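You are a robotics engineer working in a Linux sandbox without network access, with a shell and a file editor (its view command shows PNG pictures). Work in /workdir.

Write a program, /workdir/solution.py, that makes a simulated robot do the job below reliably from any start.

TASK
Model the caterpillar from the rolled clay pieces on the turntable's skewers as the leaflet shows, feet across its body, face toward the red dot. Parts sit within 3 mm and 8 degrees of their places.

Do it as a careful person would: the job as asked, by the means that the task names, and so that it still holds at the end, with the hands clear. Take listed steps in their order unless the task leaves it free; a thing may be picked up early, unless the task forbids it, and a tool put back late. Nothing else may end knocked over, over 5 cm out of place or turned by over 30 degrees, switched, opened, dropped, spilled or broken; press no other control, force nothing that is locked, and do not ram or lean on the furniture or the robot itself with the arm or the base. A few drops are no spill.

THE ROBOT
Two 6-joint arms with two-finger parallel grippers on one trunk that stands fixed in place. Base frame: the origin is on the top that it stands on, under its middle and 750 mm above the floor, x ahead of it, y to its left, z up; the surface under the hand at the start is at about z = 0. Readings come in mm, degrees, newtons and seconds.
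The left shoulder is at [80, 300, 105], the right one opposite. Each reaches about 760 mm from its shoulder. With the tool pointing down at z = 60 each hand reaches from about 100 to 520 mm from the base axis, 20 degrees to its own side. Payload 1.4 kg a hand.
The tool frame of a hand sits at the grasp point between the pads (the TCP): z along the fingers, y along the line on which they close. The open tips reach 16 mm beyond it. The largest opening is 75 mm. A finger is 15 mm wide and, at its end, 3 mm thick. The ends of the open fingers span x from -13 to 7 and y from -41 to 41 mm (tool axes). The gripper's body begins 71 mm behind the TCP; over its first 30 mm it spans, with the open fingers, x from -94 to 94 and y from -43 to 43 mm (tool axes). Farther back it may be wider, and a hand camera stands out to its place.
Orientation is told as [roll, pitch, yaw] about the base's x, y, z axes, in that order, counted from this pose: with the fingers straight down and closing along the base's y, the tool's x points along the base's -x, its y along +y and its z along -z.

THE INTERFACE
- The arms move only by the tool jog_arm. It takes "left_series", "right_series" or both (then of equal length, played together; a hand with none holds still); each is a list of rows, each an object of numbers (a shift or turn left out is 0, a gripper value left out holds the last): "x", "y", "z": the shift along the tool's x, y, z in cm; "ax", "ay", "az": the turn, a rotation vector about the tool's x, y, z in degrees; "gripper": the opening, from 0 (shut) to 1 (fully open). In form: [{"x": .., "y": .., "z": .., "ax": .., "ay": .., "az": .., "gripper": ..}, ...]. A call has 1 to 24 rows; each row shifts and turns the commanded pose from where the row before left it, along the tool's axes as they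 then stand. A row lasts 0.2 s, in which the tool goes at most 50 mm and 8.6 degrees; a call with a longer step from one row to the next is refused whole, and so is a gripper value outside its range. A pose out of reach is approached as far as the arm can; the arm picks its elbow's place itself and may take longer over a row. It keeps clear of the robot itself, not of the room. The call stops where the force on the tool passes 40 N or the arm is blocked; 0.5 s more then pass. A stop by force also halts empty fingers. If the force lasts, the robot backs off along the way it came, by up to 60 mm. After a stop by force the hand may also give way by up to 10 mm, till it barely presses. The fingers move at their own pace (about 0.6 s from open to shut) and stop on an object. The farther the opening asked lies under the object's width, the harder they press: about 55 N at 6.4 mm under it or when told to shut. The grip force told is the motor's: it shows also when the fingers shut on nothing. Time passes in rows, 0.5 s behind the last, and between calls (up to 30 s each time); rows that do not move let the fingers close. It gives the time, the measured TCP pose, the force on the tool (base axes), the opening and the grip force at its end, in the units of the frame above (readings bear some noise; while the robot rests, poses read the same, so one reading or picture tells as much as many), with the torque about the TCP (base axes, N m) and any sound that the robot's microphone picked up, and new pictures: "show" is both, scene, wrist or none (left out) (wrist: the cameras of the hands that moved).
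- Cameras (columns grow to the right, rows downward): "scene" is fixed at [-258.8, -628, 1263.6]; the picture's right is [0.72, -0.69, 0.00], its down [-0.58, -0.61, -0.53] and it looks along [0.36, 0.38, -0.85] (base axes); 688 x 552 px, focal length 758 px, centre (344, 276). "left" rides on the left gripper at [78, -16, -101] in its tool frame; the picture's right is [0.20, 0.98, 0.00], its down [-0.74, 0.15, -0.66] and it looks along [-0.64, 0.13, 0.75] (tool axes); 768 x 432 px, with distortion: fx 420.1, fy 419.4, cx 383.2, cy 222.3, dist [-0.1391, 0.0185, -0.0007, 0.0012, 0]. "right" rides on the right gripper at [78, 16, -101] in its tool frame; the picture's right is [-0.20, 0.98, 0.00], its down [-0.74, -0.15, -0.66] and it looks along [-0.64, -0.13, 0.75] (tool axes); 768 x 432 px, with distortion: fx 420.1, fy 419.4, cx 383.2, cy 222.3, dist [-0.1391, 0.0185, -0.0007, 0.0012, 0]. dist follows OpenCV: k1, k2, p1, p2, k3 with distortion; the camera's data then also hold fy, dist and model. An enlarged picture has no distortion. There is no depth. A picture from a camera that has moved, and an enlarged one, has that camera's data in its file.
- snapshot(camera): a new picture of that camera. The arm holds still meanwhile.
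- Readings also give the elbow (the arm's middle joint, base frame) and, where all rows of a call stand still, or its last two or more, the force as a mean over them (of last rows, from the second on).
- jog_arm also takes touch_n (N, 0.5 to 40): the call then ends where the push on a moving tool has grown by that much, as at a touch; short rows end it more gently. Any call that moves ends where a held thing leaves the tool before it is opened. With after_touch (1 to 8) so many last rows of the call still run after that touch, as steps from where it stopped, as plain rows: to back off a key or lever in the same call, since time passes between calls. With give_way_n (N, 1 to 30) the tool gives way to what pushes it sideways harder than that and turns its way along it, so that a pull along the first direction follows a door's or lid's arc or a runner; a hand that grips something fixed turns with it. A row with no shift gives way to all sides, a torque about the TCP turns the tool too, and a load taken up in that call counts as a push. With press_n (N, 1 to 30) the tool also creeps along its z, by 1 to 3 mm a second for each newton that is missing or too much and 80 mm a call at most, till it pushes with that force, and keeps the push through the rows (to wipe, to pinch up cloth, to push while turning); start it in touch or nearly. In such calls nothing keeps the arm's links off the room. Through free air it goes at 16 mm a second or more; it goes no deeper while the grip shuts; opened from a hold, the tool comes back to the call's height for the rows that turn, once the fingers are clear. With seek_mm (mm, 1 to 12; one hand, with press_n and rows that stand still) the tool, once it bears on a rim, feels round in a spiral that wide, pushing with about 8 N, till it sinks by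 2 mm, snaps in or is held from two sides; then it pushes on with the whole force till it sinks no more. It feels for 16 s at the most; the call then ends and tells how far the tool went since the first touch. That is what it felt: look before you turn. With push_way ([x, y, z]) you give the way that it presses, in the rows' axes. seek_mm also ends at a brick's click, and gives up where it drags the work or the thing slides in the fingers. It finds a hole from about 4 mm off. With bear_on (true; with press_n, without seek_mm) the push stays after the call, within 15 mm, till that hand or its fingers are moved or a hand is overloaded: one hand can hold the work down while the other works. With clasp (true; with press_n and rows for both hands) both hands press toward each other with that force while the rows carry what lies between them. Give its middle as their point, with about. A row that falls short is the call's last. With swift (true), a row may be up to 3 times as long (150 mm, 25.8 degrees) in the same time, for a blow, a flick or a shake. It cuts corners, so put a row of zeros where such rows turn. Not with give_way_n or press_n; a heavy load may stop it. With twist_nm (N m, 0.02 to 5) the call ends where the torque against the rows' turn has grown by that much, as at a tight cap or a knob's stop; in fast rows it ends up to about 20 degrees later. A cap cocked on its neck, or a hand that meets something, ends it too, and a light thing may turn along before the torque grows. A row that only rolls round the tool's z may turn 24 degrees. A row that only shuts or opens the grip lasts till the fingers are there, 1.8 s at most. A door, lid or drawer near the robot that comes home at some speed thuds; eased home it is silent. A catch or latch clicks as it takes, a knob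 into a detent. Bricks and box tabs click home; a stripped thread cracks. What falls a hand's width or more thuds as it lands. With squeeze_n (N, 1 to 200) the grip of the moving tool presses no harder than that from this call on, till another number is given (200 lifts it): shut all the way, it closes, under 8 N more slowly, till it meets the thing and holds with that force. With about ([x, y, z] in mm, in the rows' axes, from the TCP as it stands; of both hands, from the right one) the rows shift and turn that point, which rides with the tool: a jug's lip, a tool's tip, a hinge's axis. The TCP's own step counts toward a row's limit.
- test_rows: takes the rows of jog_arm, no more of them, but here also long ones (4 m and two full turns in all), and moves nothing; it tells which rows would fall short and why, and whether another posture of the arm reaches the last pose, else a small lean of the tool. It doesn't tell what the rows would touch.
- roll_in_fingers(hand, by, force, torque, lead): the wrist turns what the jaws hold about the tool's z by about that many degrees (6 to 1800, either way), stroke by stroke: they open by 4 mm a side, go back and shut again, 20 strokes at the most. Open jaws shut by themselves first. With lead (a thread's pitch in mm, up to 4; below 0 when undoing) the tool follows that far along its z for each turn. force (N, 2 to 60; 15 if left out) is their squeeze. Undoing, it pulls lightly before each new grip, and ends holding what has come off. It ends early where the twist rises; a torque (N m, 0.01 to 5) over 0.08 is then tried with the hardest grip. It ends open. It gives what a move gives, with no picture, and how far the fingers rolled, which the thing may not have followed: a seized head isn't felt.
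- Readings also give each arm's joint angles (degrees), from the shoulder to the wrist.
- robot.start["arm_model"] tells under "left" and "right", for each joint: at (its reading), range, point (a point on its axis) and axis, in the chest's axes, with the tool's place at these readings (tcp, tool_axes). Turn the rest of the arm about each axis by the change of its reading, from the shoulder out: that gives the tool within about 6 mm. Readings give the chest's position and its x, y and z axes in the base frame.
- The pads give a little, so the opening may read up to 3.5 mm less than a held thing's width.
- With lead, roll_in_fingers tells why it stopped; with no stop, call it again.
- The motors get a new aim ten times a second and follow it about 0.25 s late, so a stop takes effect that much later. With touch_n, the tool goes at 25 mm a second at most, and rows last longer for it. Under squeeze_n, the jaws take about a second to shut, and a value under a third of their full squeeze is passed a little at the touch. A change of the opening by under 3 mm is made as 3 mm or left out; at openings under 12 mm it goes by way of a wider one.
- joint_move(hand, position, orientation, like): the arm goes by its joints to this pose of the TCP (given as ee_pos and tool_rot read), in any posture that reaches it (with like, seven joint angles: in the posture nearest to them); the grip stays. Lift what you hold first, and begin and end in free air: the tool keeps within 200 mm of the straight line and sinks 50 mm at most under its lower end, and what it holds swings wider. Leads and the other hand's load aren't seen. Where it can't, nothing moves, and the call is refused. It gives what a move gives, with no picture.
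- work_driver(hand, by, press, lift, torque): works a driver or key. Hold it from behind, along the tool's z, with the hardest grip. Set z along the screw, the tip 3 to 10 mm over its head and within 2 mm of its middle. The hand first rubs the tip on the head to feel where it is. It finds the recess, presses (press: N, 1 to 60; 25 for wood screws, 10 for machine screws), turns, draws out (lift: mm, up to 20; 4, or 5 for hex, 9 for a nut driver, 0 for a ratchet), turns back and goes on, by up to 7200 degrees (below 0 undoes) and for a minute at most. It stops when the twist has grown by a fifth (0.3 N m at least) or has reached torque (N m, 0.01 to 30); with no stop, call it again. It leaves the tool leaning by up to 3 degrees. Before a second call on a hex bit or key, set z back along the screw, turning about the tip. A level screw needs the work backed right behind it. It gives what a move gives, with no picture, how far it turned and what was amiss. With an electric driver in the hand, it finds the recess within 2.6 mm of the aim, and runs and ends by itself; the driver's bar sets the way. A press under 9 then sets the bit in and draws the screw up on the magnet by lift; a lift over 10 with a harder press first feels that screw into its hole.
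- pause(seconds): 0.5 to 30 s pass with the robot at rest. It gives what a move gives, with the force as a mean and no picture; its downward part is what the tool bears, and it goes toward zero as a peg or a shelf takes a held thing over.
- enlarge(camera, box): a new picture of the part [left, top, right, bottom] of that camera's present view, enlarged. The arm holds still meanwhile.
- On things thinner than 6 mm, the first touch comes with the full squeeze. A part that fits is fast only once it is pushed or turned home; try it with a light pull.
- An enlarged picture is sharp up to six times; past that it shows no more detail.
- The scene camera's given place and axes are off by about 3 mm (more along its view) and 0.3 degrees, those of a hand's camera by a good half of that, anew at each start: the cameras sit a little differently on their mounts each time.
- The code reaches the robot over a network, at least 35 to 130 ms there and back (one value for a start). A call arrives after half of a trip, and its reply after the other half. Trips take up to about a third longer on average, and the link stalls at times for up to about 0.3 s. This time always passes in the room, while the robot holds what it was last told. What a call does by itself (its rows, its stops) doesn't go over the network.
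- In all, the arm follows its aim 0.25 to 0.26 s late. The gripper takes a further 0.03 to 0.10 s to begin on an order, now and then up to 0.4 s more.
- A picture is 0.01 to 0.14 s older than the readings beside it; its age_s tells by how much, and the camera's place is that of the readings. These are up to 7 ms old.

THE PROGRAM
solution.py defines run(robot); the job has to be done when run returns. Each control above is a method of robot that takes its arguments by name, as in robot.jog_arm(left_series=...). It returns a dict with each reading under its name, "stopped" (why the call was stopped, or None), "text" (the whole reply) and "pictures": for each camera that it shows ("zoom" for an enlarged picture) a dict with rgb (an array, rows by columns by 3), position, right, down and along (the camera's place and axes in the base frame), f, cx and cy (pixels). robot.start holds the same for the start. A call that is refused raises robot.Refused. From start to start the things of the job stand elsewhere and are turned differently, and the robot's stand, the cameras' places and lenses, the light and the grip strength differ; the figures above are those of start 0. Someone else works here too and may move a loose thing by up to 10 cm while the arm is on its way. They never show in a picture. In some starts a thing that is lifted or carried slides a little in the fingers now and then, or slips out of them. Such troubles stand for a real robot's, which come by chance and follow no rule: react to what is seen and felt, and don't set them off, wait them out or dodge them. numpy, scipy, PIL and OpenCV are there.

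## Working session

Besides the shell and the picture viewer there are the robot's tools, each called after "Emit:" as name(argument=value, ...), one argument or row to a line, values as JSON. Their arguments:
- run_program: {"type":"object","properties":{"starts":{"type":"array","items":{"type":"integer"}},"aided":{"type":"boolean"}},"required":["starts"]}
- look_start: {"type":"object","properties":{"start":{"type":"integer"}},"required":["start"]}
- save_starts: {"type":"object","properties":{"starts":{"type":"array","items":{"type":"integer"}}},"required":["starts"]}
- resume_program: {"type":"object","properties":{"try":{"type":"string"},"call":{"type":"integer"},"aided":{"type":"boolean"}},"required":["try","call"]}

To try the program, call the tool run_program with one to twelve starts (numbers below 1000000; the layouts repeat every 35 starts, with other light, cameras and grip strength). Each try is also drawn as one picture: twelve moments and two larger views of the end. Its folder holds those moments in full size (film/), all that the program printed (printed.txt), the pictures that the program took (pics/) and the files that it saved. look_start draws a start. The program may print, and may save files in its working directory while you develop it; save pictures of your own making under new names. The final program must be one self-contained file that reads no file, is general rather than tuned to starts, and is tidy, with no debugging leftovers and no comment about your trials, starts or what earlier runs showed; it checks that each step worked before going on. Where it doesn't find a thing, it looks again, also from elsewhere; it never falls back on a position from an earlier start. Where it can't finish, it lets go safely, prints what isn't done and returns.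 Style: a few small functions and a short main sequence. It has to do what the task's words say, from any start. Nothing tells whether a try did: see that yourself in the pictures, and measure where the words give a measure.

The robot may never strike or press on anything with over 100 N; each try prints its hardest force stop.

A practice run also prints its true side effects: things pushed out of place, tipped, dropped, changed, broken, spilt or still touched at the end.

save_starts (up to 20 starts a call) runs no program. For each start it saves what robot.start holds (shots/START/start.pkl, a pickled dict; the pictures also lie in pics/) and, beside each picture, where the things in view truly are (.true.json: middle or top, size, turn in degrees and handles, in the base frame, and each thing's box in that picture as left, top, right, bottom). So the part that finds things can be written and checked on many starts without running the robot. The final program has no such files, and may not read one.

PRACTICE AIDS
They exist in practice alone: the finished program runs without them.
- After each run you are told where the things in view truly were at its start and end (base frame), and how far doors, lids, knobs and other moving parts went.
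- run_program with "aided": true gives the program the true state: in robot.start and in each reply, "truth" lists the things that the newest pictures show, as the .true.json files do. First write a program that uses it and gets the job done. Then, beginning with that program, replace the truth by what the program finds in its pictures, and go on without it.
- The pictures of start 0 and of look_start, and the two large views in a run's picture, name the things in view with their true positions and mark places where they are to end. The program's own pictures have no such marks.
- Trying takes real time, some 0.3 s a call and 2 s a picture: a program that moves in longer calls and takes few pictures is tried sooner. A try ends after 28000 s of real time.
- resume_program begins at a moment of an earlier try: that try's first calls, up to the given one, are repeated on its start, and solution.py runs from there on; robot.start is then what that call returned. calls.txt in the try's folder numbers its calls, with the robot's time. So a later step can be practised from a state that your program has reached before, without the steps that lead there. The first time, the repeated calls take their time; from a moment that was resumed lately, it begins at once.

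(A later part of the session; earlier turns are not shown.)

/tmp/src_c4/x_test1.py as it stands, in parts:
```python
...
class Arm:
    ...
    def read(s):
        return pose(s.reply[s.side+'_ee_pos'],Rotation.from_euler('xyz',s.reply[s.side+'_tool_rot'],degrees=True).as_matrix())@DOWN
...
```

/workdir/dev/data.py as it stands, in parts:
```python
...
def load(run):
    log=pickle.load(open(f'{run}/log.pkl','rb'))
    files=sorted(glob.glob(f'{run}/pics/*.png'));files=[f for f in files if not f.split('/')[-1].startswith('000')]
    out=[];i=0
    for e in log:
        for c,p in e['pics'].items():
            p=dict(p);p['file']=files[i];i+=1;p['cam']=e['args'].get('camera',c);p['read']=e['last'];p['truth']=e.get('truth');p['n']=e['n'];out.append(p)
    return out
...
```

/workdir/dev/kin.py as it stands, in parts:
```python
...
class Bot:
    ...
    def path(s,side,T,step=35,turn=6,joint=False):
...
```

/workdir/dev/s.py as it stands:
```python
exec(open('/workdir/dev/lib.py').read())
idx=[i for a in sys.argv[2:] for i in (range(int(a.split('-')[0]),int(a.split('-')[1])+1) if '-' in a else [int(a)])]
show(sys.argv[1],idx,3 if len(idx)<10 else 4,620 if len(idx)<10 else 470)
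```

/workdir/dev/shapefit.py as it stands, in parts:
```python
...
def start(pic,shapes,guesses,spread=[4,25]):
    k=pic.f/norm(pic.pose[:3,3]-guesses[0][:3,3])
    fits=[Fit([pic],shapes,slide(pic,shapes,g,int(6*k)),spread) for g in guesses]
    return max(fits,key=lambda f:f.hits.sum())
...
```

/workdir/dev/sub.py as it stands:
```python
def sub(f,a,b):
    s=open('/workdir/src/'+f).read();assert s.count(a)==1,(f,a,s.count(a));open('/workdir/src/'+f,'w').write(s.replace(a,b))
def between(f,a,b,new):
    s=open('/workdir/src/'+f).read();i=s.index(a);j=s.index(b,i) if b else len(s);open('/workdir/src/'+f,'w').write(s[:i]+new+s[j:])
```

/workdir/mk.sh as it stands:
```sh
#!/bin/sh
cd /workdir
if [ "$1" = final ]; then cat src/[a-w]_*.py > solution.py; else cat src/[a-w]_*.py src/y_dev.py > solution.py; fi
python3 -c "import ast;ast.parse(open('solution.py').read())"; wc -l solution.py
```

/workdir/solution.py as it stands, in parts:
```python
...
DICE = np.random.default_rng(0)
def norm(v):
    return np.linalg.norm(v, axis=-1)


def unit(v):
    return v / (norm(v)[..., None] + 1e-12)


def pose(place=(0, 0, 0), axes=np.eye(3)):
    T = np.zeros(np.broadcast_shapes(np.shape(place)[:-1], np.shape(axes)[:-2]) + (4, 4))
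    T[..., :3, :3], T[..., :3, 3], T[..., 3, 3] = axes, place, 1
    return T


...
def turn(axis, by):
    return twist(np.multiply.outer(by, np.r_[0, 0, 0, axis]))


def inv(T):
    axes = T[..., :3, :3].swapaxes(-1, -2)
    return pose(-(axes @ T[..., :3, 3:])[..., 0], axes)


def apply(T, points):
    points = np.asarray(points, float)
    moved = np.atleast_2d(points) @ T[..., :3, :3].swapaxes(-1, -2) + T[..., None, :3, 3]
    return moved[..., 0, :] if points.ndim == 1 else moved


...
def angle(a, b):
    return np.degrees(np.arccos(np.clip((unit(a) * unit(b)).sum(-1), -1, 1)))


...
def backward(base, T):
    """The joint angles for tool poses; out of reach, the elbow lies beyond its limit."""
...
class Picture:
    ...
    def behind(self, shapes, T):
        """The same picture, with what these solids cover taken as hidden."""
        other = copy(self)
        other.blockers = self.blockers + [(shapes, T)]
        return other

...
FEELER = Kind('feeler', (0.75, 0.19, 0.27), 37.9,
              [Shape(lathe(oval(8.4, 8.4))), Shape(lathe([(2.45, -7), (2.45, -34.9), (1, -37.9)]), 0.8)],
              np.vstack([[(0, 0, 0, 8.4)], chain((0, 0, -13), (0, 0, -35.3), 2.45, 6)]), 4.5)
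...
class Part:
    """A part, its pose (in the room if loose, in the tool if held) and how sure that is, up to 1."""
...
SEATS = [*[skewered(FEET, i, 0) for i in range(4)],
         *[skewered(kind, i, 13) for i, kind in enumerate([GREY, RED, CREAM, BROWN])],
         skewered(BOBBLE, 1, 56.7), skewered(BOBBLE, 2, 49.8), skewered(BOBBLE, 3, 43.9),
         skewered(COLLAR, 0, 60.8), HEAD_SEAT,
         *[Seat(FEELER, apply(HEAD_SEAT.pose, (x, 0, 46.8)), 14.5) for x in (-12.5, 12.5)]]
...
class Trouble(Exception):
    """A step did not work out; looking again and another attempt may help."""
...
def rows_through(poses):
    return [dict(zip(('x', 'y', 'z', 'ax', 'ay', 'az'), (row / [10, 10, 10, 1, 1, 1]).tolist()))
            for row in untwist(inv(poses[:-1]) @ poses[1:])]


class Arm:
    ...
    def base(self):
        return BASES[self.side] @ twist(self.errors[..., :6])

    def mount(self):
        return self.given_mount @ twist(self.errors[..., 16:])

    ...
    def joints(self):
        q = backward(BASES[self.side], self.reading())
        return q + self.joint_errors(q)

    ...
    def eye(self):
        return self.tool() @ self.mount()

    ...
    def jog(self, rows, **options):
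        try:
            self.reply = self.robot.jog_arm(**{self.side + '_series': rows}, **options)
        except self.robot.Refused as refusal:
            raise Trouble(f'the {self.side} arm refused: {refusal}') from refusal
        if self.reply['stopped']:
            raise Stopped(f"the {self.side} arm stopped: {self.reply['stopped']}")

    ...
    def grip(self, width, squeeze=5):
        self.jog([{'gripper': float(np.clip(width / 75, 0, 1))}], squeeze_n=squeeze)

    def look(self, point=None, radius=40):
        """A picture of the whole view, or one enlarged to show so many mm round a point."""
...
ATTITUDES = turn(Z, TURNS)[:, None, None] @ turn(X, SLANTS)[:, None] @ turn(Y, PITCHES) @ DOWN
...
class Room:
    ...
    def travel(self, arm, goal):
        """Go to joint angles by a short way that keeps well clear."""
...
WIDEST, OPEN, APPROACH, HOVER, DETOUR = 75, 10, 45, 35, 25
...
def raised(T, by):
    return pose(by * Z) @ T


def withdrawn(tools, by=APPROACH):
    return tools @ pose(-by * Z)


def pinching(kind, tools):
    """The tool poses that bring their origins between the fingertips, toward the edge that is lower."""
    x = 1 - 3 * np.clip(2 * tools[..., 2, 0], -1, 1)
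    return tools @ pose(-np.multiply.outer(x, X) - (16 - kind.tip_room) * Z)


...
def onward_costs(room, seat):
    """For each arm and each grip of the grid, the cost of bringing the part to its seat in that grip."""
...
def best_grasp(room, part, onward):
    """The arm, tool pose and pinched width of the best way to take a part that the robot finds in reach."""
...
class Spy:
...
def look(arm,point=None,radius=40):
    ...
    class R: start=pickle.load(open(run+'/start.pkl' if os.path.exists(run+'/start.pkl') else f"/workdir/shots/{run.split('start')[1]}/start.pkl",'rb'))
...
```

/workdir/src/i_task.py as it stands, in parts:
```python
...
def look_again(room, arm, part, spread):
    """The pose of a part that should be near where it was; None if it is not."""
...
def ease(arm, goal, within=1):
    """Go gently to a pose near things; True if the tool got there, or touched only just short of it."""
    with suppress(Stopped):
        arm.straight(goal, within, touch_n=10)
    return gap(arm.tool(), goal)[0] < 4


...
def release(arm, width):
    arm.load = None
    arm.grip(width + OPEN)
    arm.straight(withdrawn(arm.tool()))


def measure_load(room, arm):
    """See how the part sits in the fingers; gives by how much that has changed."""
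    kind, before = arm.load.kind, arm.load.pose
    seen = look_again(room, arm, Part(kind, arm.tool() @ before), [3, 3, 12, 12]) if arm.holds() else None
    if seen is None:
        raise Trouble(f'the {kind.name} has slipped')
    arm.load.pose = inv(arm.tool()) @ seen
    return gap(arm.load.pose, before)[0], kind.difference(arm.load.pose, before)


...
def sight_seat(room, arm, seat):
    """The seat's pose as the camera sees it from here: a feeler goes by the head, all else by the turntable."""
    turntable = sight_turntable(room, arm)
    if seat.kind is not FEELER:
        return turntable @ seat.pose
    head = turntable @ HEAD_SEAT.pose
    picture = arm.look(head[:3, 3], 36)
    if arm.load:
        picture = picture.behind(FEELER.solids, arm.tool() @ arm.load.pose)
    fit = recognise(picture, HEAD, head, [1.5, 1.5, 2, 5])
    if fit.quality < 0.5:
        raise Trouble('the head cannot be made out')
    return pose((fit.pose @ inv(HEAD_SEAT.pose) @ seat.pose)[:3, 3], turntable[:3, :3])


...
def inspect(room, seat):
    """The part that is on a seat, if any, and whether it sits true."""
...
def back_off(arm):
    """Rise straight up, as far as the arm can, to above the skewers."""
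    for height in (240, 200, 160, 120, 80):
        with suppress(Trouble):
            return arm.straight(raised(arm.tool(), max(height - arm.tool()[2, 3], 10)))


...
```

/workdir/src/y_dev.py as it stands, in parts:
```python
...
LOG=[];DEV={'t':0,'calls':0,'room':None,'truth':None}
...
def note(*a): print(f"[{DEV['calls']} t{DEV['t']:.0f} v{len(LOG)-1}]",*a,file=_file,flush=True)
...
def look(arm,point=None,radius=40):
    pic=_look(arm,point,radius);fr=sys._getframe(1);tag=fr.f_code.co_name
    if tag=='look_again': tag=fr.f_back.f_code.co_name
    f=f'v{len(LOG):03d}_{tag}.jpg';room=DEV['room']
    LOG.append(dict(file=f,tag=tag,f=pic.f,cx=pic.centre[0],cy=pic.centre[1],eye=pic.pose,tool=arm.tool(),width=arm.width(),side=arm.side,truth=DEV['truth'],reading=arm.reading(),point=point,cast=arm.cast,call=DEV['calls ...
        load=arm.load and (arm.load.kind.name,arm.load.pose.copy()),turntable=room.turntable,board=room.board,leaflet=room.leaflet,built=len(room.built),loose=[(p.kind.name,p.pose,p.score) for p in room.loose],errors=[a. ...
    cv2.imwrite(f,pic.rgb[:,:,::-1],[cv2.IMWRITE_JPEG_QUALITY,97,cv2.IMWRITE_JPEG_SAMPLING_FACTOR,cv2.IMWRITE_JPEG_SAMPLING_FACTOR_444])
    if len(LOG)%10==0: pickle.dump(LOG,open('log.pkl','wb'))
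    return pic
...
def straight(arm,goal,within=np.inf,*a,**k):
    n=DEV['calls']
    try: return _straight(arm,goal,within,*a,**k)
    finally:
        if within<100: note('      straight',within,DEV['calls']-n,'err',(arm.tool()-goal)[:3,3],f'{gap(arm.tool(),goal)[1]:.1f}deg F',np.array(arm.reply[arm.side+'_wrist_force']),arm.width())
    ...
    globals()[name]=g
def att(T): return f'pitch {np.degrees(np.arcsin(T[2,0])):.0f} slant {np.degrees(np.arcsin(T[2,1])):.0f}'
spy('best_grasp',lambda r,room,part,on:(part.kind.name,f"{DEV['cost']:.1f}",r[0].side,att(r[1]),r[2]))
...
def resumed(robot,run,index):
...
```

```bash
cd /workdir; python3 - <<'E'
import sys; sys.path.insert(0,'dev')
from sub import *
sub('i_task.py',"""    arm.load.pose = inv(arm.tool()) @ seen
""","""    arm.load.pose = inv(arm.tool()) @ seen
    arm.errors[16:19] -= 0.3 * np.clip(arm.load.pose[1, 3], -1, 1) * arm.given_mount[1, :3]  # it is midway between the pads
""")
sub('y_dev.py',"errors=[a.errors for a in room.arms]","errors=[a.errors.copy() for a in room.arms]")
sub('y_dev.py',"np.degrees(np.arcsin(T[2,0]))","np.degrees(np.arcsin(T[2,0]*.999999))")
E
cat > /tmp/z_test24.py <<'E'

def tilts():
    F=sorted([t for t in DEV['truth'] if 'feeler' in t['name'] and 165<t['centre'][2]<250],key=lambda t:-t['centre'][1])
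    return '/'.join(str(t['tilt']) for t in F)
def lean_of(room,arm,goal):
    seen=look_again(room,arm,Part(FEELER,goal),[2.5,1.5,6,6])
    if seen is None: raise Trouble('unseen')
    off,ray=(seen-goal)[:3,3],(seen-arm.eye())[:3,3]
    return off-ray*off[2]/ray[2]
def stand_up(room,seat,squeeze,rotate,cage,topple=None):
    place=room.turntable@seat.pose
    onward={arm:(angle(apply(pinching(FEELER,ATTITUDES),arm.mount()[:3,3]),Z)/20)**2+30*(1-ATTITUDES[...,1,1]**2) for arm in room.arms}
    arm,tool,width=best_grasp(room,Part(FEELER,place),onward)
    arm.grip(width+OPEN)
    room.travel(arm,backward(arm.base(),withdrawn(tool)))
    arm.straight(withdrawn(tool,15),2)
    goal=sight_seat(room,arm,seat);tool=pose((goal-place)[:3,3])@tool;log=[att(tool),tilts()]
    if topple is not None:
        ease(arm,pose(topple*tool[:3,1])@tool,1);arm.grip(0,1);return release(arm,width)
    ease(arm,tool,0.5);arm.grip(0,squeeze)
    goal=sight_seat(room,arm,seat);lean=lean_of(room,arm,goal);log+=[tilts(),lean[:2],f'w{arm.width():.1f}']
    if norm(lean)>0.6:
        pivot=goal[:3,3]-36*Z
        move=pose(pivot)@turn(unit(np.cross(lean,Z)),np.degrees(norm(lean)/36))@pose(-pivot) if rotate else pose(-lean)
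        arm.straight(move@arm.tool(),0.5,1)
        lean=lean_of(room,arm,goal);log+=[tilts(),lean[:2]]
    if cage: arm.grip(arm.width()+3.1,squeeze)
    release(arm,width);return log
def run(robot):
    name='020_start7' if robot.start['t']<1500 else '020_start37'
    room=resumed(robot,name,-1)
    for arm in room.arms:
        L=pickle.load(open(f'/workdir/runs/{name}/log.pkl','rb'))
        y=np.median([(inv(e['tool'])@e['fits'][0][3])[1,3] for e in L if e['tag']=='measure_load' and e['side']==arm.side and e['fits']])
        arm.errors=arm.errors.copy();arm.errors[16:19]-=y*arm.given_mount[1,:3]
    V=[(1,True,False),(1,False,False),(5,True,False),(1,True,True)]
    seats=SEATS[13:];k=0;last=None
    for i in range(24):
        try:
            part,true=inspect(room,seats[k])
            if last: note('RESULT',*last,'->',tilts(),(part.pose-room.turntable@seats[k].pose)[:2,3])
            T=[int(t) for t in tilts().split('/')];last=None
            k=int(np.argmax(T))
            if max(T)<4:
                k=DICE.integers(2);stand_up(room,seats[k],1,0,0,DICE.choice([-2.5,2.5]))
            last=[V[i%4],f'k{k}',*stand_up(room,seats[k],*V[i%4])]
        except Trouble as e: note('RESULT',e);back_off(room.busy);last=None
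    pickle.dump(LOG,open('log.pkl','wb'))
E
./mk.sh; cat /tmp/z_test24.py >> solution.py
```

```text
1650 solution.py
```

Emit:
resume_program(
  try="020_start7",
  call=924,
  aided=true,
)

```text
start 7: the program ran to its end; ended at 1890 s after 645 calls; force stops 0; side effects: none; picture: runs/025_start7/film.png
truly, at the start (base frame, mm): modelling turntable middle [376.0, -56.0, 74.0], turned -90.0 degrees; pair of clay feet middle [319.0, 293.0, 17.0], turned -43.0 degrees; grey clay ball middle [237.0, 245.0, 34.0], turned -65.0 degrees; pair of clay feet middle [421.0, 298.0, 17.0], turned 122.0 degrees; red clay ball middle [294.0, 161.0, 32.0], turned 175.0 degrees; yellow clay bobble middle [182.0, -217.0, 9.0], turned 141.0 degrees; pair of clay feet middle [199.0, 135.0, 17.0], turned -7.0 degrees; cream clay ball middle [553.0, 257.0, 19.0], turned 76.0 degrees; yellow clay bobble middle [377.0, -354.0, 19.0], turned 121.0 degrees; pair of clay feet middle [255.0, 335.0, 17.0], turned 31.0 degrees; brown clay ball middle [463.0, 172.0, 25.0], turned 176.0 degrees; yellow clay bobble middle [300.0, -476.0, 9.0], turned 90.0 degrees; blue clay collar middle [299.0, -398.0, 16.0], turned -1.0 degrees; green clay head middle [435.0, -310.0, 35.0], turned -73.0 degrees; red clay feeler middle [254.0, -270.0, 16.0], turned -142.0 degrees; red clay feeler middle [186.0, -169.0, 6.0], turned -9.0 degrees
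truly, at the end (base frame, mm): modelling turntable middle [376.0, -56.0, 74.0], turned -90.0 degrees; pair of clay feet middle [378.0, -92.0, 53.0], turned -90.0 degrees; grey clay ball middle [372.0, 2.0, 83.0], turned -108.0 degrees; pair of clay feet middle [371.0, 2.0, 53.0], turned 94.0 degrees; red clay ball middle [382.0, -48.0, 81.0], turned 125.0 degrees; yellow clay bobble middle [378.0, -93.0, 105.0], turned 140.0 degrees; pair of clay feet middle [368.0, -131.0, 53.0], turned -90.0 degrees; cream clay ball middle [378.0, -93.0, 78.0], turned 21.0 degrees; yellow clay bobble middle [367.0, -131.0, 99.0], turned 158.0 degrees; pair of clay feet middle [382.0, -47.0, 53.0], turned 91.0 degrees; brown clay ball middle [367.0, -131.0, 74.0], turned -147.0 degrees; yellow clay bobble middle [382.0, -48.0, 112.0], turned 151.0 degrees; blue clay collar middle [371.0, 2.0, 112.0], turned 4.0 degrees; green clay head middle [372.0, 2.0, 143.0], turned -91.0 degrees; red clay feeler middle [299.0, -20.0, 52.0], turned -69.0 degrees; red clay feeler middle [372.0, -13.0, 174.0], turned -110.0 degrees
```

```bash
cd /workdir; grep -E "RESULT|Error" runs/025_start7/dev.txt | sed 's/^\[[^]]*\] RESULT//' | cut -c1-200
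```

```text
 the head cannot be made out
 the head cannot be made out
 unseen
 (1, True, True) k1 pitch 30 slant 8 7 3 [-1.6  0.2] w16.0 1 [ 0.3 -0.1] -> 0 [0.5 0.4]
 unseen
 (1, False, False) k1 pitch 40 slant 8 7 2 [-0.7 -0.7] w15.4 1 [-0.  -0.5] -> 0 [0.8 0.5]
 unseen
 unseen
 unseen
 (1, False, False) k1 pitch 40 slant 8 7 9 [ 1.2 -4.9] w16.0 2 [0.6 0.2] -> 9 [-0.3 -4.9]
 unseen
 unseen
 unseen
 unseen
 unseen
 unseen
 unseen
 unseen
 unseen
 unseen
 unseen
 unseen
 unseen
 unseen
```

```bash
cd /workdir; head -32 runs/025_start7/dev.txt | cut -c1-170; python3 dev/s.py 025_start7 2-10
```

```text
[2 t1278 v0] sight_turntable [-0.8  0.4  0.6 -0.2  0.   0.1]
[3 t1278 v1]    sight_seat head q0.69 m2 at [362.9   2.3 140.6] tilt 0 moved [ 0.2 -0.6 -1.8] 1.2 true [372.0, 2.0, 143.0] 0 -91.0
[4 t1278 v2]    inspect feeler q1.00 m0 at [361.   16.4 187.5] tilt 0 moved [-1.8  1.4  0.1] 0.3 true [371.0, 16.0, 174.0] 3 -111.0
[4 t1278 v2] inspect feeler False [-1.5 -1.8  0.   0.   0.   0. ]
[5 t1285 v2] best_grasp feeler 3.6 left pitch 40 slant -8 17.0
[9 t1294 v2]       straight 2 2 err [ 0.8 -0.6 -0.8] 0.6deg F [-0.7  0.6  0.8] 26.6
[10 t1294 v3] sight_turntable [ 0.3 -0.8 -0.7 -0.3  0.  -0.1]
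[11 t1294 v4]    sight_seat head q0.46 m0 at [361.9   1.7 140.5] tilt 1 moved [-0.1 -0.1 -0.6] 1.4 true [372.0, 2.0, 143.0] 0 -91.0
[11 t1294 v4] sight_seat TROUBLE Trouble the head cannot be made out ['sight_seat']
[11 t1294 v4] RESULT the head cannot be made out
[14 t1299 v5] sight_turntable [-0.7  1.9 -0.2 -0.3 -0.1  0.1]
[15 t1299 v6]    sight_seat head q0.71 m3 at [364.4   2.8 140.4] tilt 0 moved [ 0.1 -0.1 -1.1] 1.1 true [372.0, 2.0, 143.0] 0 -91.0
[16 t1299 v7]    inspect feeler q1.00 m0 at [362.4  16.8 187.7] tilt 3 moved [-1.8  1.5  0.5] 2.6 true [371.0, 16.0, 174.0] 3 -111.0
[16 t1299 v7] inspect feeler False [-1.5 -1.6  0.   0.   0.   0. ]
[16 t1299 v7] best_grasp feeler 2.6 left pitch 40 slant -8 17.0
[20 t1305 v7]       straight 2 2 err [ 0.2 -0.3 -0.9] 0.2deg F [-0.3  0.5  1.1] 26.6
[21 t1305 v8] sight_turntable [ 1.  -1.1 -0.8 -0.3 -0.1 -0.1]
[22 t1305 v9]    sight_seat head q0.50 m0 at [361.6   1.2 140.4] tilt 1 moved [-0.1 -0.  -0.5] 4.9 true [372.0, 2.0, 143.0] 0 -91.0
[28 t1311 v9]       straight 1 6 err [ 1.1 -0.5  0.1] 0.6deg F [ 0.2  0.2 -0.2] 26.6
[31 t1315 v9] best_grasp feeler 2.6 left pitch 40 slant -8 17.0
[35 t1319 v9]       straight 2 2 err [-1.3  0.4  0.8] 0.4deg F [ 0.8 -0.4  0.1] 26.6
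[36 t1319 v10] sight_turntable [ 0.7 -1.  -0.2 -0.2 -0.1 -0.1]
[37 t1319 v11]    sight_seat head q0.52 m1 at [361.7   1.5 141. ] tilt 1 moved [ 0.1 -0.2 -0.5] 0.9 true [372.0, 2.0, 143.0] 0 -91.0
[42 t1324 v11]       straight 0.5 5 err [-0.1 -0.2 -0.1] 0.5deg F [0.  1.1 0.2] 26.6
[44 t1327 v12] sight_turntable [ 0.5 -0.8 -0.4 -0.2  0.  -0.1]
[45 t1327 v13]    sight_seat head q0.43 m0 at [361.5   1.8 140.8] tilt 1 moved [-0.3  0.2 -0.6] 1.0 true [372.0, 2.0, 143.0] 0 -91.0
[45 t1327 v13] sight_seat TROUBLE Trouble the head cannot be made out ['sight_seat']
[45 t1327 v13] RESULT the head cannot be made out
[48 t1332 v14] sight_turntable [-0.6  1.7 -0.1 -0.3 -0.   0.2]
[49 t1332 v15]    sight_seat head q0.82 m3 at [364.1   3.1 140.3] tilt 0 moved [ 0.1  0.2 -1.3] 1.3 true [372.0, 2.0, 143.0] 0 -91.0
[50 t1332 v16]    inspect feeler q0.26 m0 at [364.3  16.2 187.2] tilt 2 moved [0.2 0.6 0.1] 1.7 true [371.0, -10.0, 174.0] 3 -94.0
[50 t1332 v16] inspect feeler False None
```

View /workdir/viz/m.png

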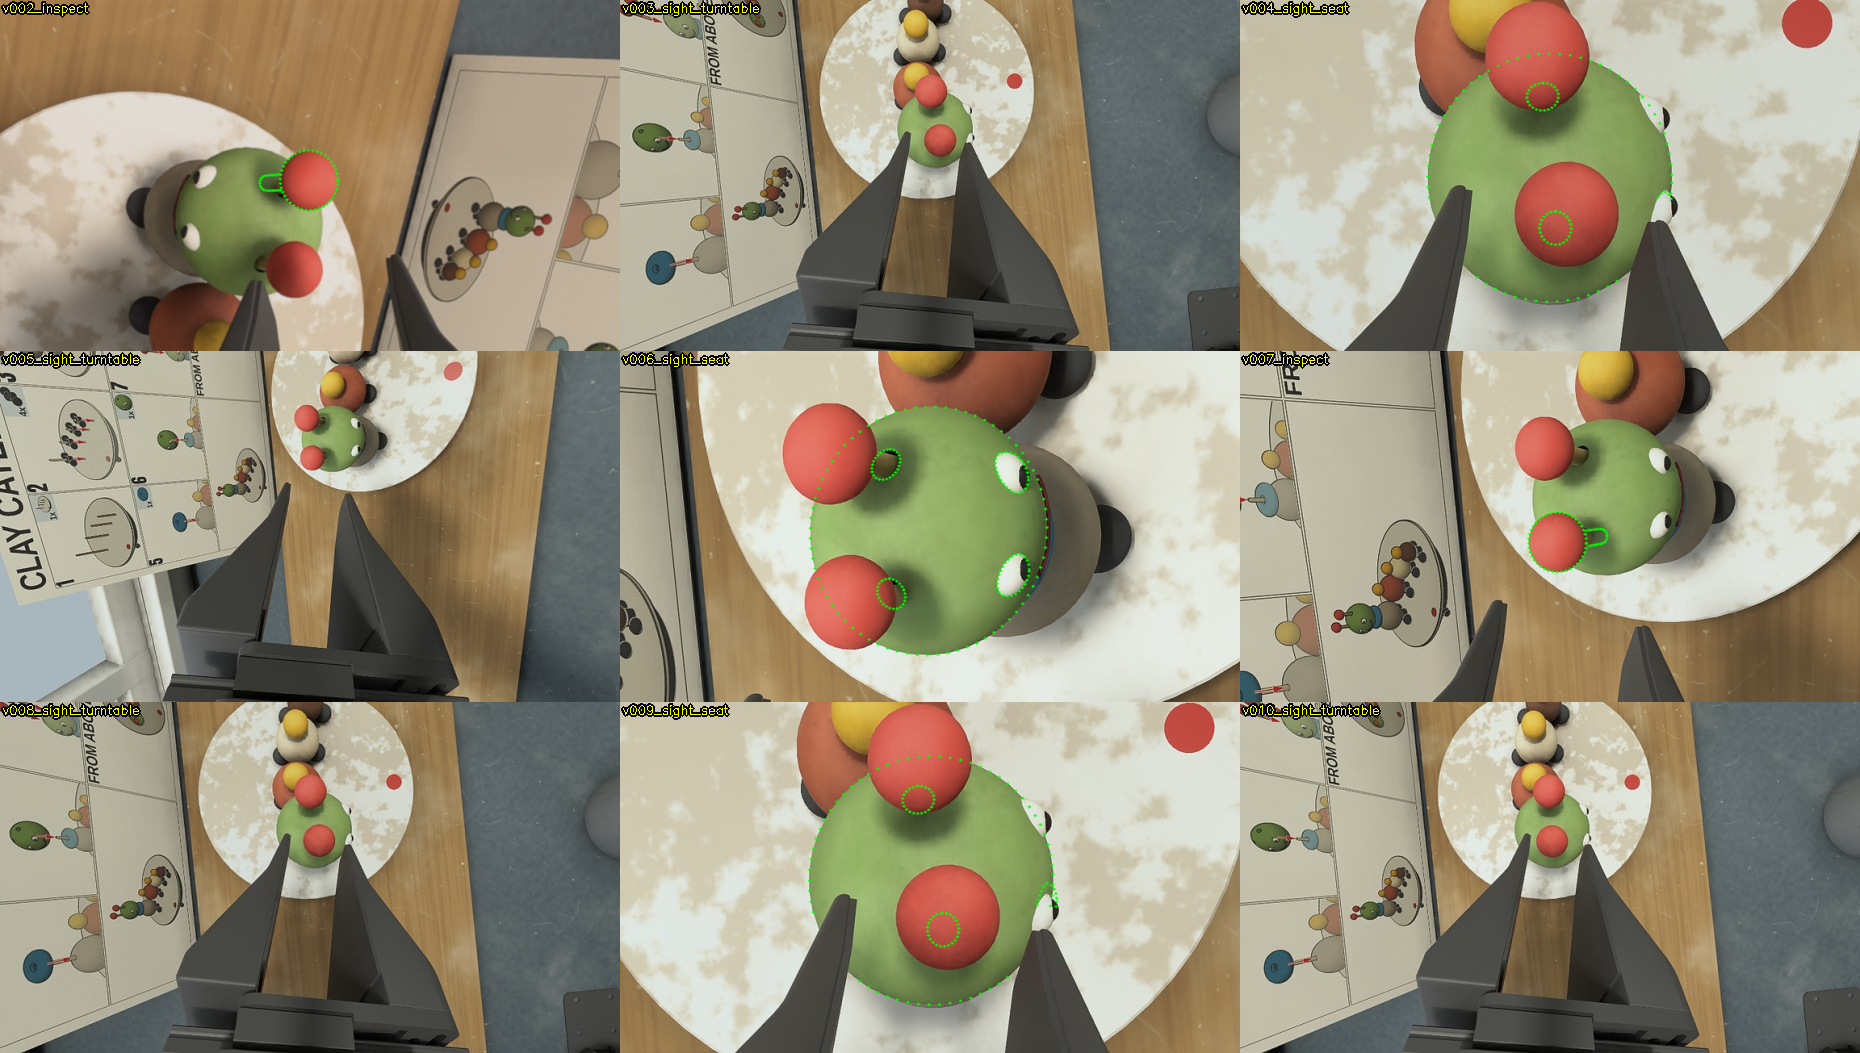

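```bash
cd /workdir; python3 - <<'E'
import sys; sys.path.insert(0,'dev')
from sub import *
sub('i_task.py',"""    picture = arm.look(head[:3, 3], 36)
""","""    picture = arm.look(head[:3, 3], 36)
    for other in set(SEATS[-2:]) & set(room.built):
        picture = picture.behind(FEELER.solids, turntable @ other.pose)
""")
s=open('/tmp/z_test24.py').read()
s=s.replace("(angle(apply(pinching(FEELER,ATTITUDES),arm.mount()[:3,3]),Z)/20)**2","((angle(apply(pinching(FEELER,ATTITUDES),arm.mount()[:3,3]),Z)-30)/10)**2")
s=s.replace("note('RESULT',e);back_off","note('RESULT',e);room.busy.grip(28);back_off")
open('/tmp/z_test24.py','w').write(s)
E
./mk.sh; cat /tmp/z_test24.py >> solution.py
```

```text
1652 solution.py
```

Emit:
resume_program(
  try="020_start7",
  call=924,
  aided=true,
)

```text
start 7: the program ran to its end; ended at 2056 s after 688 calls; force stops 0; side effects: none; picture: runs/026_start7/film.png
truly, at the start (base frame, mm): modelling turntable middle [376.0, -56.0, 74.0], turned -90.0 degrees; pair of clay feet middle [319.0, 293.0, 17.0], turned -43.0 degrees; grey clay ball middle [237.0, 245.0, 34.0], turned -65.0 degrees; pair of clay feet middle [421.0, 298.0, 17.0], turned 122.0 degrees; red clay ball middle [294.0, 161.0, 32.0], turned 175.0 degrees; yellow clay bobble middle [182.0, -217.0, 9.0], turned 141.0 degrees; pair of clay feet middle [199.0, 135.0, 17.0], turned -7.0 degrees; cream clay ball middle [553.0, 257.0, 19.0], turned 76.0 degrees; yellow clay bobble middle [377.0, -354.0, 19.0], turned 121.0 degrees; pair of clay feet middle [255.0, 335.0, 17.0], turned 31.0 degrees; brown clay ball middle [463.0, 172.0, 25.0], turned 176.0 degrees; yellow clay bobble middle [300.0, -476.0, 9.0], turned 90.0 degrees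; blue clay collar middle [299.0, -398.0, 16.0], turned -1.0 degrees; green clay head middle [435.0, -310.0, 35.0], turned -73.0 degrees; red clay feeler middle [254.0, -270.0, 16.0], turned -142.0 degrees; red clay feeler middle [186.0, -169.0, 6.0], turned -9.0 degrees
truly, at the end (base frame, mm): modelling turntable middle [376.0, -56.0, 74.0], turned -90.0 degrees; pair of clay feet middle [378.0, -92.0, 53.0], turned -90.0 degrees; grey clay ball middle [372.0, 2.0, 83.0], turned -108.0 degrees; pair of clay feet middle [371.0, 2.0, 53.0], turned 94.0 degrees; red clay ball middle [382.0, -48.0, 81.0], turned 125.0 degrees; yellow clay bobble middle [378.0, -93.0, 105.0], turned 140.0 degrees; pair of clay feet middle [368.0, -131.0, 53.0], turned -90.0 degrees; cream clay ball middle [378.0, -93.0, 78.0], turned 21.0 degrees; yellow clay bobble middle [367.0, -131.0, 99.0], turned 158.0 degrees; pair of clay feet middle [382.0, -47.0, 53.0], turned 91.0 degrees; brown clay ball middle [367.0, -131.0, 74.0], turned -147.0 degrees; yellow clay bobble middle [382.0, -48.0, 112.0], turned 151.0 degrees; blue clay collar middle [371.0, 2.0, 112.0], turned 6.0 degrees; green clay head middle [372.0, 2.0, 143.0], turned -87.0 degrees; red clay feeler middle [372.0, 17.0, 174.0], turned -103.0 degrees; red clay feeler middle [370.0, -13.0, 174.0], turned -71.0 degrees
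```

```bash
cd /workdir; grep -E "RESULT|Error" runs/026_start7/dev.txt | sed 's/^\[[^]]*\] RESULT//' | cut -c1-200
```

```text
 (1, True, False) k0 pitch 60 slant 0 9/0 10/4 [1.2 4.6] w15.7 1/7 [-0.5 -0.3] -> 1/7 [-0.1  0.2]
 (1, False, False) k1 pitch 60 slant 0 1/7 0/4 [1.4 2.3] w16.0 12/3 [-0.1 -0.3] -> 12/9 [3.9 2.6]
 (5, True, False) k0 pitch 70 slant 0 12/9 9/9 [1.  4.7] w16.0 3/9 [-0.1  0.1] -> 10/9 [1.8 4.7]
 (1, True, True) k0 pitch 70 slant 0 10/9 9/9 [2.2 5. ] w16.0 3/9 [-0.  -0.4] -> 10/8 [-2.1  5.1]
 (1, True, False) k0 pitch 60 slant 0 10/8 9/9 [3.9 4.6] w16.0 3/9 [ 0.3 -0.7] -> 3/9 [-1.9 -0.4]
 (1, False, False) k1 pitch 60 slant 0 3/9 7/7 [-3.2  4.1] w15.4 7/2 [ 0.2 -0.9] -> 7/3 [1.1 1.8]
 (5, True, False) k0 pitch 60 slant 0 7/3 0/3 [ 1.2 -0.2] w15.1 1/3 [-0.2  0.1] -> 9/3 [-1.3  4.9]
 (1, True, True) k0 pitch 60 slant 0 9/3 9/4 [2.5 4.8] w15.7 2/4 [-0.3 -0.3] -> 2/4 [-1.6 -0.2]
 (1, True, False) k1 pitch 60 slant 0 2/4 3/6 [-1.3  3.5] w15.4 13/1 [-0.6 -0.4] -> 12/0 [-0.1  0.2]
 (1, False, False) k0 pitch 60 slant 0 12/0 10/0 [2.  4.9] w15.7 2/7 [-0.5 -1. ] -> 12/8 [3.5 5. ]
 (5, True, False) k0 pitch 69 slant -8 12/8 9/8 [0.2 4.9] w15.7 2/9 [-0.1 -0.5] -> 12/9 [3.4 5.1]
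 (1, True, True) k0 pitch 70 slant 0 12/9 9/10 [-0.3  4.9] w15.7 1/9 [-0.3  0. ] -> 0/6 [ 0.2 -0.4]
 (1, True, False) k1 pitch 70 slant 0 0/6 11/6 [-0.3  3.4] w15.4 12/0 [ 0. -0.] -> 12/7 [-3.4 -1.2]
 (1, False, False) k0 pitch 70 slant 0 12/7 9/7 [1.3 4.9] w15.7 2/13 [-0.5 -0.7] -> 10/12 [-0.2  5.2]
 (5, True, False) k1 pitch 60 slant 0 10/12 10/10 [ 2.5 -4.5] w15.7 10/2 [-0.3  0.5] -> 10/10 [-0.9 -5.1]
 (1, True, True) k0 pitch 70 slant 0 10/10 10/10 [0.9 5.1] w15.7 1/12 [-0.  -0.2] -> 12/12 [3.1 5.3]
 (1, True, False) k0 pitch 70 slant 0 12/12 10/12 [1.2 5.3] w15.7 3/12 [-0.2 -0.4] -> 12/12 [3.5 5.3]
 (1, False, False) k0 pitch 70 slant 0 12/12 9/13 [-0.7  5.2] w15.7 4/13 [ 0.2 -0.3] -> 10/12 [0.7 5.2]
 (5, True, False) k1 pitch 60 slant 0 10/12 10/10 [ 1.7 -4.8] w15.4 10/2 [0.  0.5] -> 10/2 [1.7 0.8]
 (1, True, True) k0 pitch 60 slant 0 10/2 10/0 [0.6 4.7] w15.7 2/13 [0.9 0.1] -> 0/12 [-0.2 -0.5]
 (1, True, False) k1 pitch 60 slant 0 0/12 0/9 [ 1.6 -4.5] w15.4 10/2 [-0.6  0.6] -> 10/12 [-3.4 -5.1]
 (1, False, False) k1 pitch 60 slant 0 10/12 10/9 [ 1.2 -4.7] w15.7 10/3 [0.2 0.2] -> 10/9 [-0. -5.]
 (5, True, False) k0 pitch 60 slant 0 10/9 10/9 [0.5 5. ] w15.7 2/10 [ 0.1 -0.2] -> 11/10 [2.8 5.3]
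```

```bash
cd /workdir; cat > /tmp/z_test25.py <<'E'

def run(robot):
    name='020_start7'
    room=resumed(robot,name,-1)
    for seat in SEATS[13:]:
        place=room.turntable@seat.pose
        arm,tool,width=best_grasp(room,Part(FEELER,place),onward_costs(room,seat))
        arm.grip(27);room.travel(arm,backward(arm.base(),raised(tool,60)))
        note('RESULT',arm.side,att(tool),arm.joints())
        def steps(ds,vis=False):
            out=[];T0=arm.tool();R=T0[:3,:3];z=0
            for d in ds:
                arm.jog(rows_through(pose(np.linspace([0,0,0],R.T@[0,0,d],1+int(np.ceil(abs(d)/2))))));z+=d
                e=apply(arm.tool()@inv(T0),apply(T0@inv(tool),place[:3,3]-38*Z))-apply(T0@inv(tool),place[:3,3]-38*Z)-z*Z
                out.append(f'{e[0]:.1f},{e[1]:.1f},{e[2]:.1f}')
                if vis:
                    g=sight_seat(room,arm,seat)[:3,3]-place[:3,3];out.append(f'<{g[0]:.1f},{g[1]:.1f},{g[2]:.1f}>')
            return out
        for rep in range(2):
            arm.straight(raised(tool,60),0.6)
            note('RESULT down',*steps([-3]*11,rep))
            note('RESULT up',*steps([3]*11,rep))
        note('RESULT long',*steps([-15,-15,15,15,-15,-15,15,15]))
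    pickle.dump(LOG,open('log.pkl','wb'))
E
./mk.sh; cat /tmp/z_test25.py >> solution.py
```

```text
1652 solution.py
```

Emit:
resume_program(
  try="020_start7",
  call=924,
)

```text
start 7: the program ran to its end; ended at 1453 s after 215 calls; force stops 0; side effects: none; picture: runs/027_start7/film.png
truly, at the start (base frame, mm): modelling turntable middle [376.0, -56.0, 74.0], turned -90.0 degrees; pair of clay feet middle [319.0, 293.0, 17.0], turned -43.0 degrees; grey clay ball middle [237.0, 245.0, 34.0], turned -65.0 degrees; pair of clay feet middle [421.0, 298.0, 17.0], turned 122.0 degrees; red clay ball middle [294.0, 161.0, 32.0], turned 175.0 degrees; yellow clay bobble middle [182.0, -217.0, 9.0], turned 141.0 degrees; pair of clay feet middle [199.0, 135.0, 17.0], turned -7.0 degrees; cream clay ball middle [553.0, 257.0, 19.0], turned 76.0 degrees; yellow clay bobble middle [377.0, -354.0, 19.0], turned 121.0 degrees; pair of clay feet middle [255.0, 335.0, 17.0], turned 31.0 degrees; brown clay ball middle [463.0, 172.0, 25.0], turned 176.0 degrees; yellow clay bobble middle [300.0, -476.0, 9.0], turned 90.0 degrees; blue clay collar middle [299.0, -398.0, 16.0], turned -1.0 degrees; green clay head middle [435.0, -310.0, 35.0], turned -73.0 degrees; red clay feeler middle [254.0, -270.0, 16.0], turned -142.0 degrees; red clay feeler middle [186.0, -169.0, 6.0], turned -9.0 degrees
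truly, at the end (base frame, mm): modelling turntable middle [376.0, -56.0, 74.0], turned -90.0 degrees; pair of clay feet middle [378.0, -92.0, 53.0], turned -90.0 degrees; grey clay ball middle [372.0, 2.0, 83.0], turned -108.0 degrees; pair of clay feet middle [371.0, 2.0, 53.0], turned 94.0 degrees; red clay ball middle [382.0, -48.0, 81.0], turned 125.0 degrees; yellow clay bobble middle [378.0, -93.0, 105.0], turned 140.0 degrees; pair of clay feet middle [368.0, -131.0, 53.0], turned -90.0 degrees; cream clay ball middle [378.0, -93.0, 78.0], turned 21.0 degrees; yellow clay bobble middle [367.0, -131.0, 99.0], turned 158.0 degrees; pair of clay feet middle [382.0, -47.0, 53.0], turned 91.0 degrees; brown clay ball middle [367.0, -131.0, 74.0], turned -147.0 degrees; yellow clay bobble middle [382.0, -48.0, 112.0], turned 151.0 degrees; blue clay collar middle [371.0, 2.0, 112.0], turned 4.0 degrees; green clay head middle [372.0, 2.0, 143.0], turned -91.0 degrees; red clay feeler middle [371.0, 16.0, 174.0], turned -111.0 degrees; red clay feeler middle [372.0, -10.0, 174.0], turned -94.0 degrees
```

```bash
cd /workdir; grep -E "RESULT|Error" runs/027_start7/dev.txt | sed 's/^\[[^]]*\] RESULT//' | cut -c1-400
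```

```text
 left pitch 69 slant -8 [-16.4  18.4  87.3  61.3 -69.7  95.1]
 down 0.3,-0.1,3.2 0.3,0.2,4.0 -0.6,0.3,3.4 -0.8,0.2,3.8 -0.7,-0.3,2.9 -0.7,-0.2,4.0 -1.3,-0.1,3.7 -1.6,0.0,3.9 -1.1,-0.4,5.8 -1.0,-0.2,6.9 -2.0,-0.2,6.3
 up 0.2,0.0,-2.9 0.2,-0.1,-4.1 0.8,-0.1,-3.8 0.1,0.3,-6.2 0.7,0.3,-6.0 1.3,0.0,-5.5 0.5,-0.2,-7.1 1.2,-0.2,-6.3 1.1,-0.7,-4.9 0.8,-0.2,-5.4 1.6,-1.0,-4.3
 down 1.0,0.1,0.9 <0.5,0.9,-0.6> 0.6,-0.3,0.6 <0.7,0.5,-1.1> 0.7,-0.4,0.6 <-0.1,0.4,-0.9> 0.9,-0.3,1.7 <0.6,0.3,-0.8> 0.1,0.0,1.0 <0.2,0.3,-1.0> 0.3,-0.2,0.7 <0.2,-0.1,-0.7> 0.8,-0.3,1.3 <0.1,-0.0,-1.1> 0.1,-0.1,0.7 <0.2,-0.2,-0.8> 0.0,-0.4,-0.1 <0.3,-0.3,-0.6> 0.0,-1.3,0.8 <-0.8,-1.0,-0.9> 0.7,-0.1,2.1 <0.2,0.0,-0.9>
 up -0.2,0.0,-3.5 <0.2,-0.0,-0.8> -0.8,0.3,-4.4 <0.1,-0.1,-0.6> -0.2,-0.4,-5.5 <0.2,-0.4,-0.7> 0.7,-0.2,-4.8 <0.1,0.3,-0.7> 0.7,0.2,-5.6 <0.4,0.3,-0.8> 0.6,-0.2,-6.2 <0.2,0.1,-0.9> 1.1,-0.4,-5.5 <0.2,0.0,-0.7> 0.9,-0.2,-7.2 <-0.1,0.2,-0.7> 0.8,0.4,-6.1 <0.8,0.8,-0.8> 0.1,-0.2,-6.5 <-0.0,0.2,-0.7> 0.5,-0.3,-6.1 <0.1,0.1,-0.5>
 long -0.4,0.6,1.6 -1.8,0.5,5.5 -0.5,-0.8,0.2 0.6,-0.2,1.1 -0.8,0.5,3.3 -1.0,0.6,5.9 -1.0,0.4,1.7 0.8,-0.5,0.9
 right pitch 59 slant 8 [ 18.4  15.7  84.4  64.7  58.6 -98.1]
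 down 0.8,1.0,1.3 0.6,-0.2,0.5 0.5,-0.3,0.3 1.2,-0.8,-0.8 0.7,-0.2,0.3 0.7,-0.3,0.5 0.3,0.1,-1.0 0.6,0.1,1.5 0.6,-0.2,0.8 0.8,-0.1,0.9 1.1,-0.5,0.7
 up -0.6,0.4,-2.5 -0.1,0.3,-3.1 -0.3,-0.2,-6.0 -1.0,1.0,-6.9 -0.3,1.4,-5.3 -1.0,1.3,-6.0 -0.3,1.0,-5.3 -0.7,1.0,-4.7 -1.4,0.0,-4.8 -1.5,1.5,-4.1 -0.8,1.4,-4.4
 down -0.2,-0.4,1.5 <0.7,0.9,-0.4> 0.3,0.1,2.9 <0.9,1.4,-0.9> 0.8,0.3,3.0 <0.7,1.3,-0.6> 0.1,-0.2,2.5 <0.7,1.1,-0.8> -0.4,-0.4,2.5 <0.8,1.1,-0.6> 0.5,-0.4,3.6 <0.9,0.8,-0.8> 0.8,-0.2,4.3 <1.1,0.9,-0.8> 0.2,-0.9,3.5 <0.9,0.4,-0.2> 0.6,-0.3,3.6 <1.1,0.9,-0.6> 0.2,-0.6,3.3 <1.1,0.8,-0.8> -0.2,-0.6,3.2 <1.0,0.8,-0.6>
 up -0.9,0.7,-2.7 <0.4,1.6,-0.4> -0.1,0.5,-1.9 <0.5,1.1,-1.1> -0.3,0.4,-0.6 <0.6,1.2,-0.4> -0.6,-0.1,-1.7 <0.8,1.0,-0.6> -0.2,-0.3,-1.4 <1.0,0.8,-0.7> -1.1,0.8,-1.3 <-0.5,1.8,-0.8> 0.2,0.1,-1.5 <0.5,0.9,-0.8> 0.3,0.4,-1.9 <0.8,1.3,-0.6> -0.8,0.4,-3.3 <0.2,1.5,-0.4> 0.1,0.4,-2.8 <0.5,1.3,-1.4> -0.3,0.1,-2.2 <0.3,1.2,-0.6>
 long 0.1,0.2,1.8 -0.1,0.0,2.6 0.2,0.3,0.4 -0.4,-0.6,1.2 -1.1,0.7,2.5 -0.1,-0.2,4.1 -0.2,0.1,1.7 -0.9,-0.0,1.0
```

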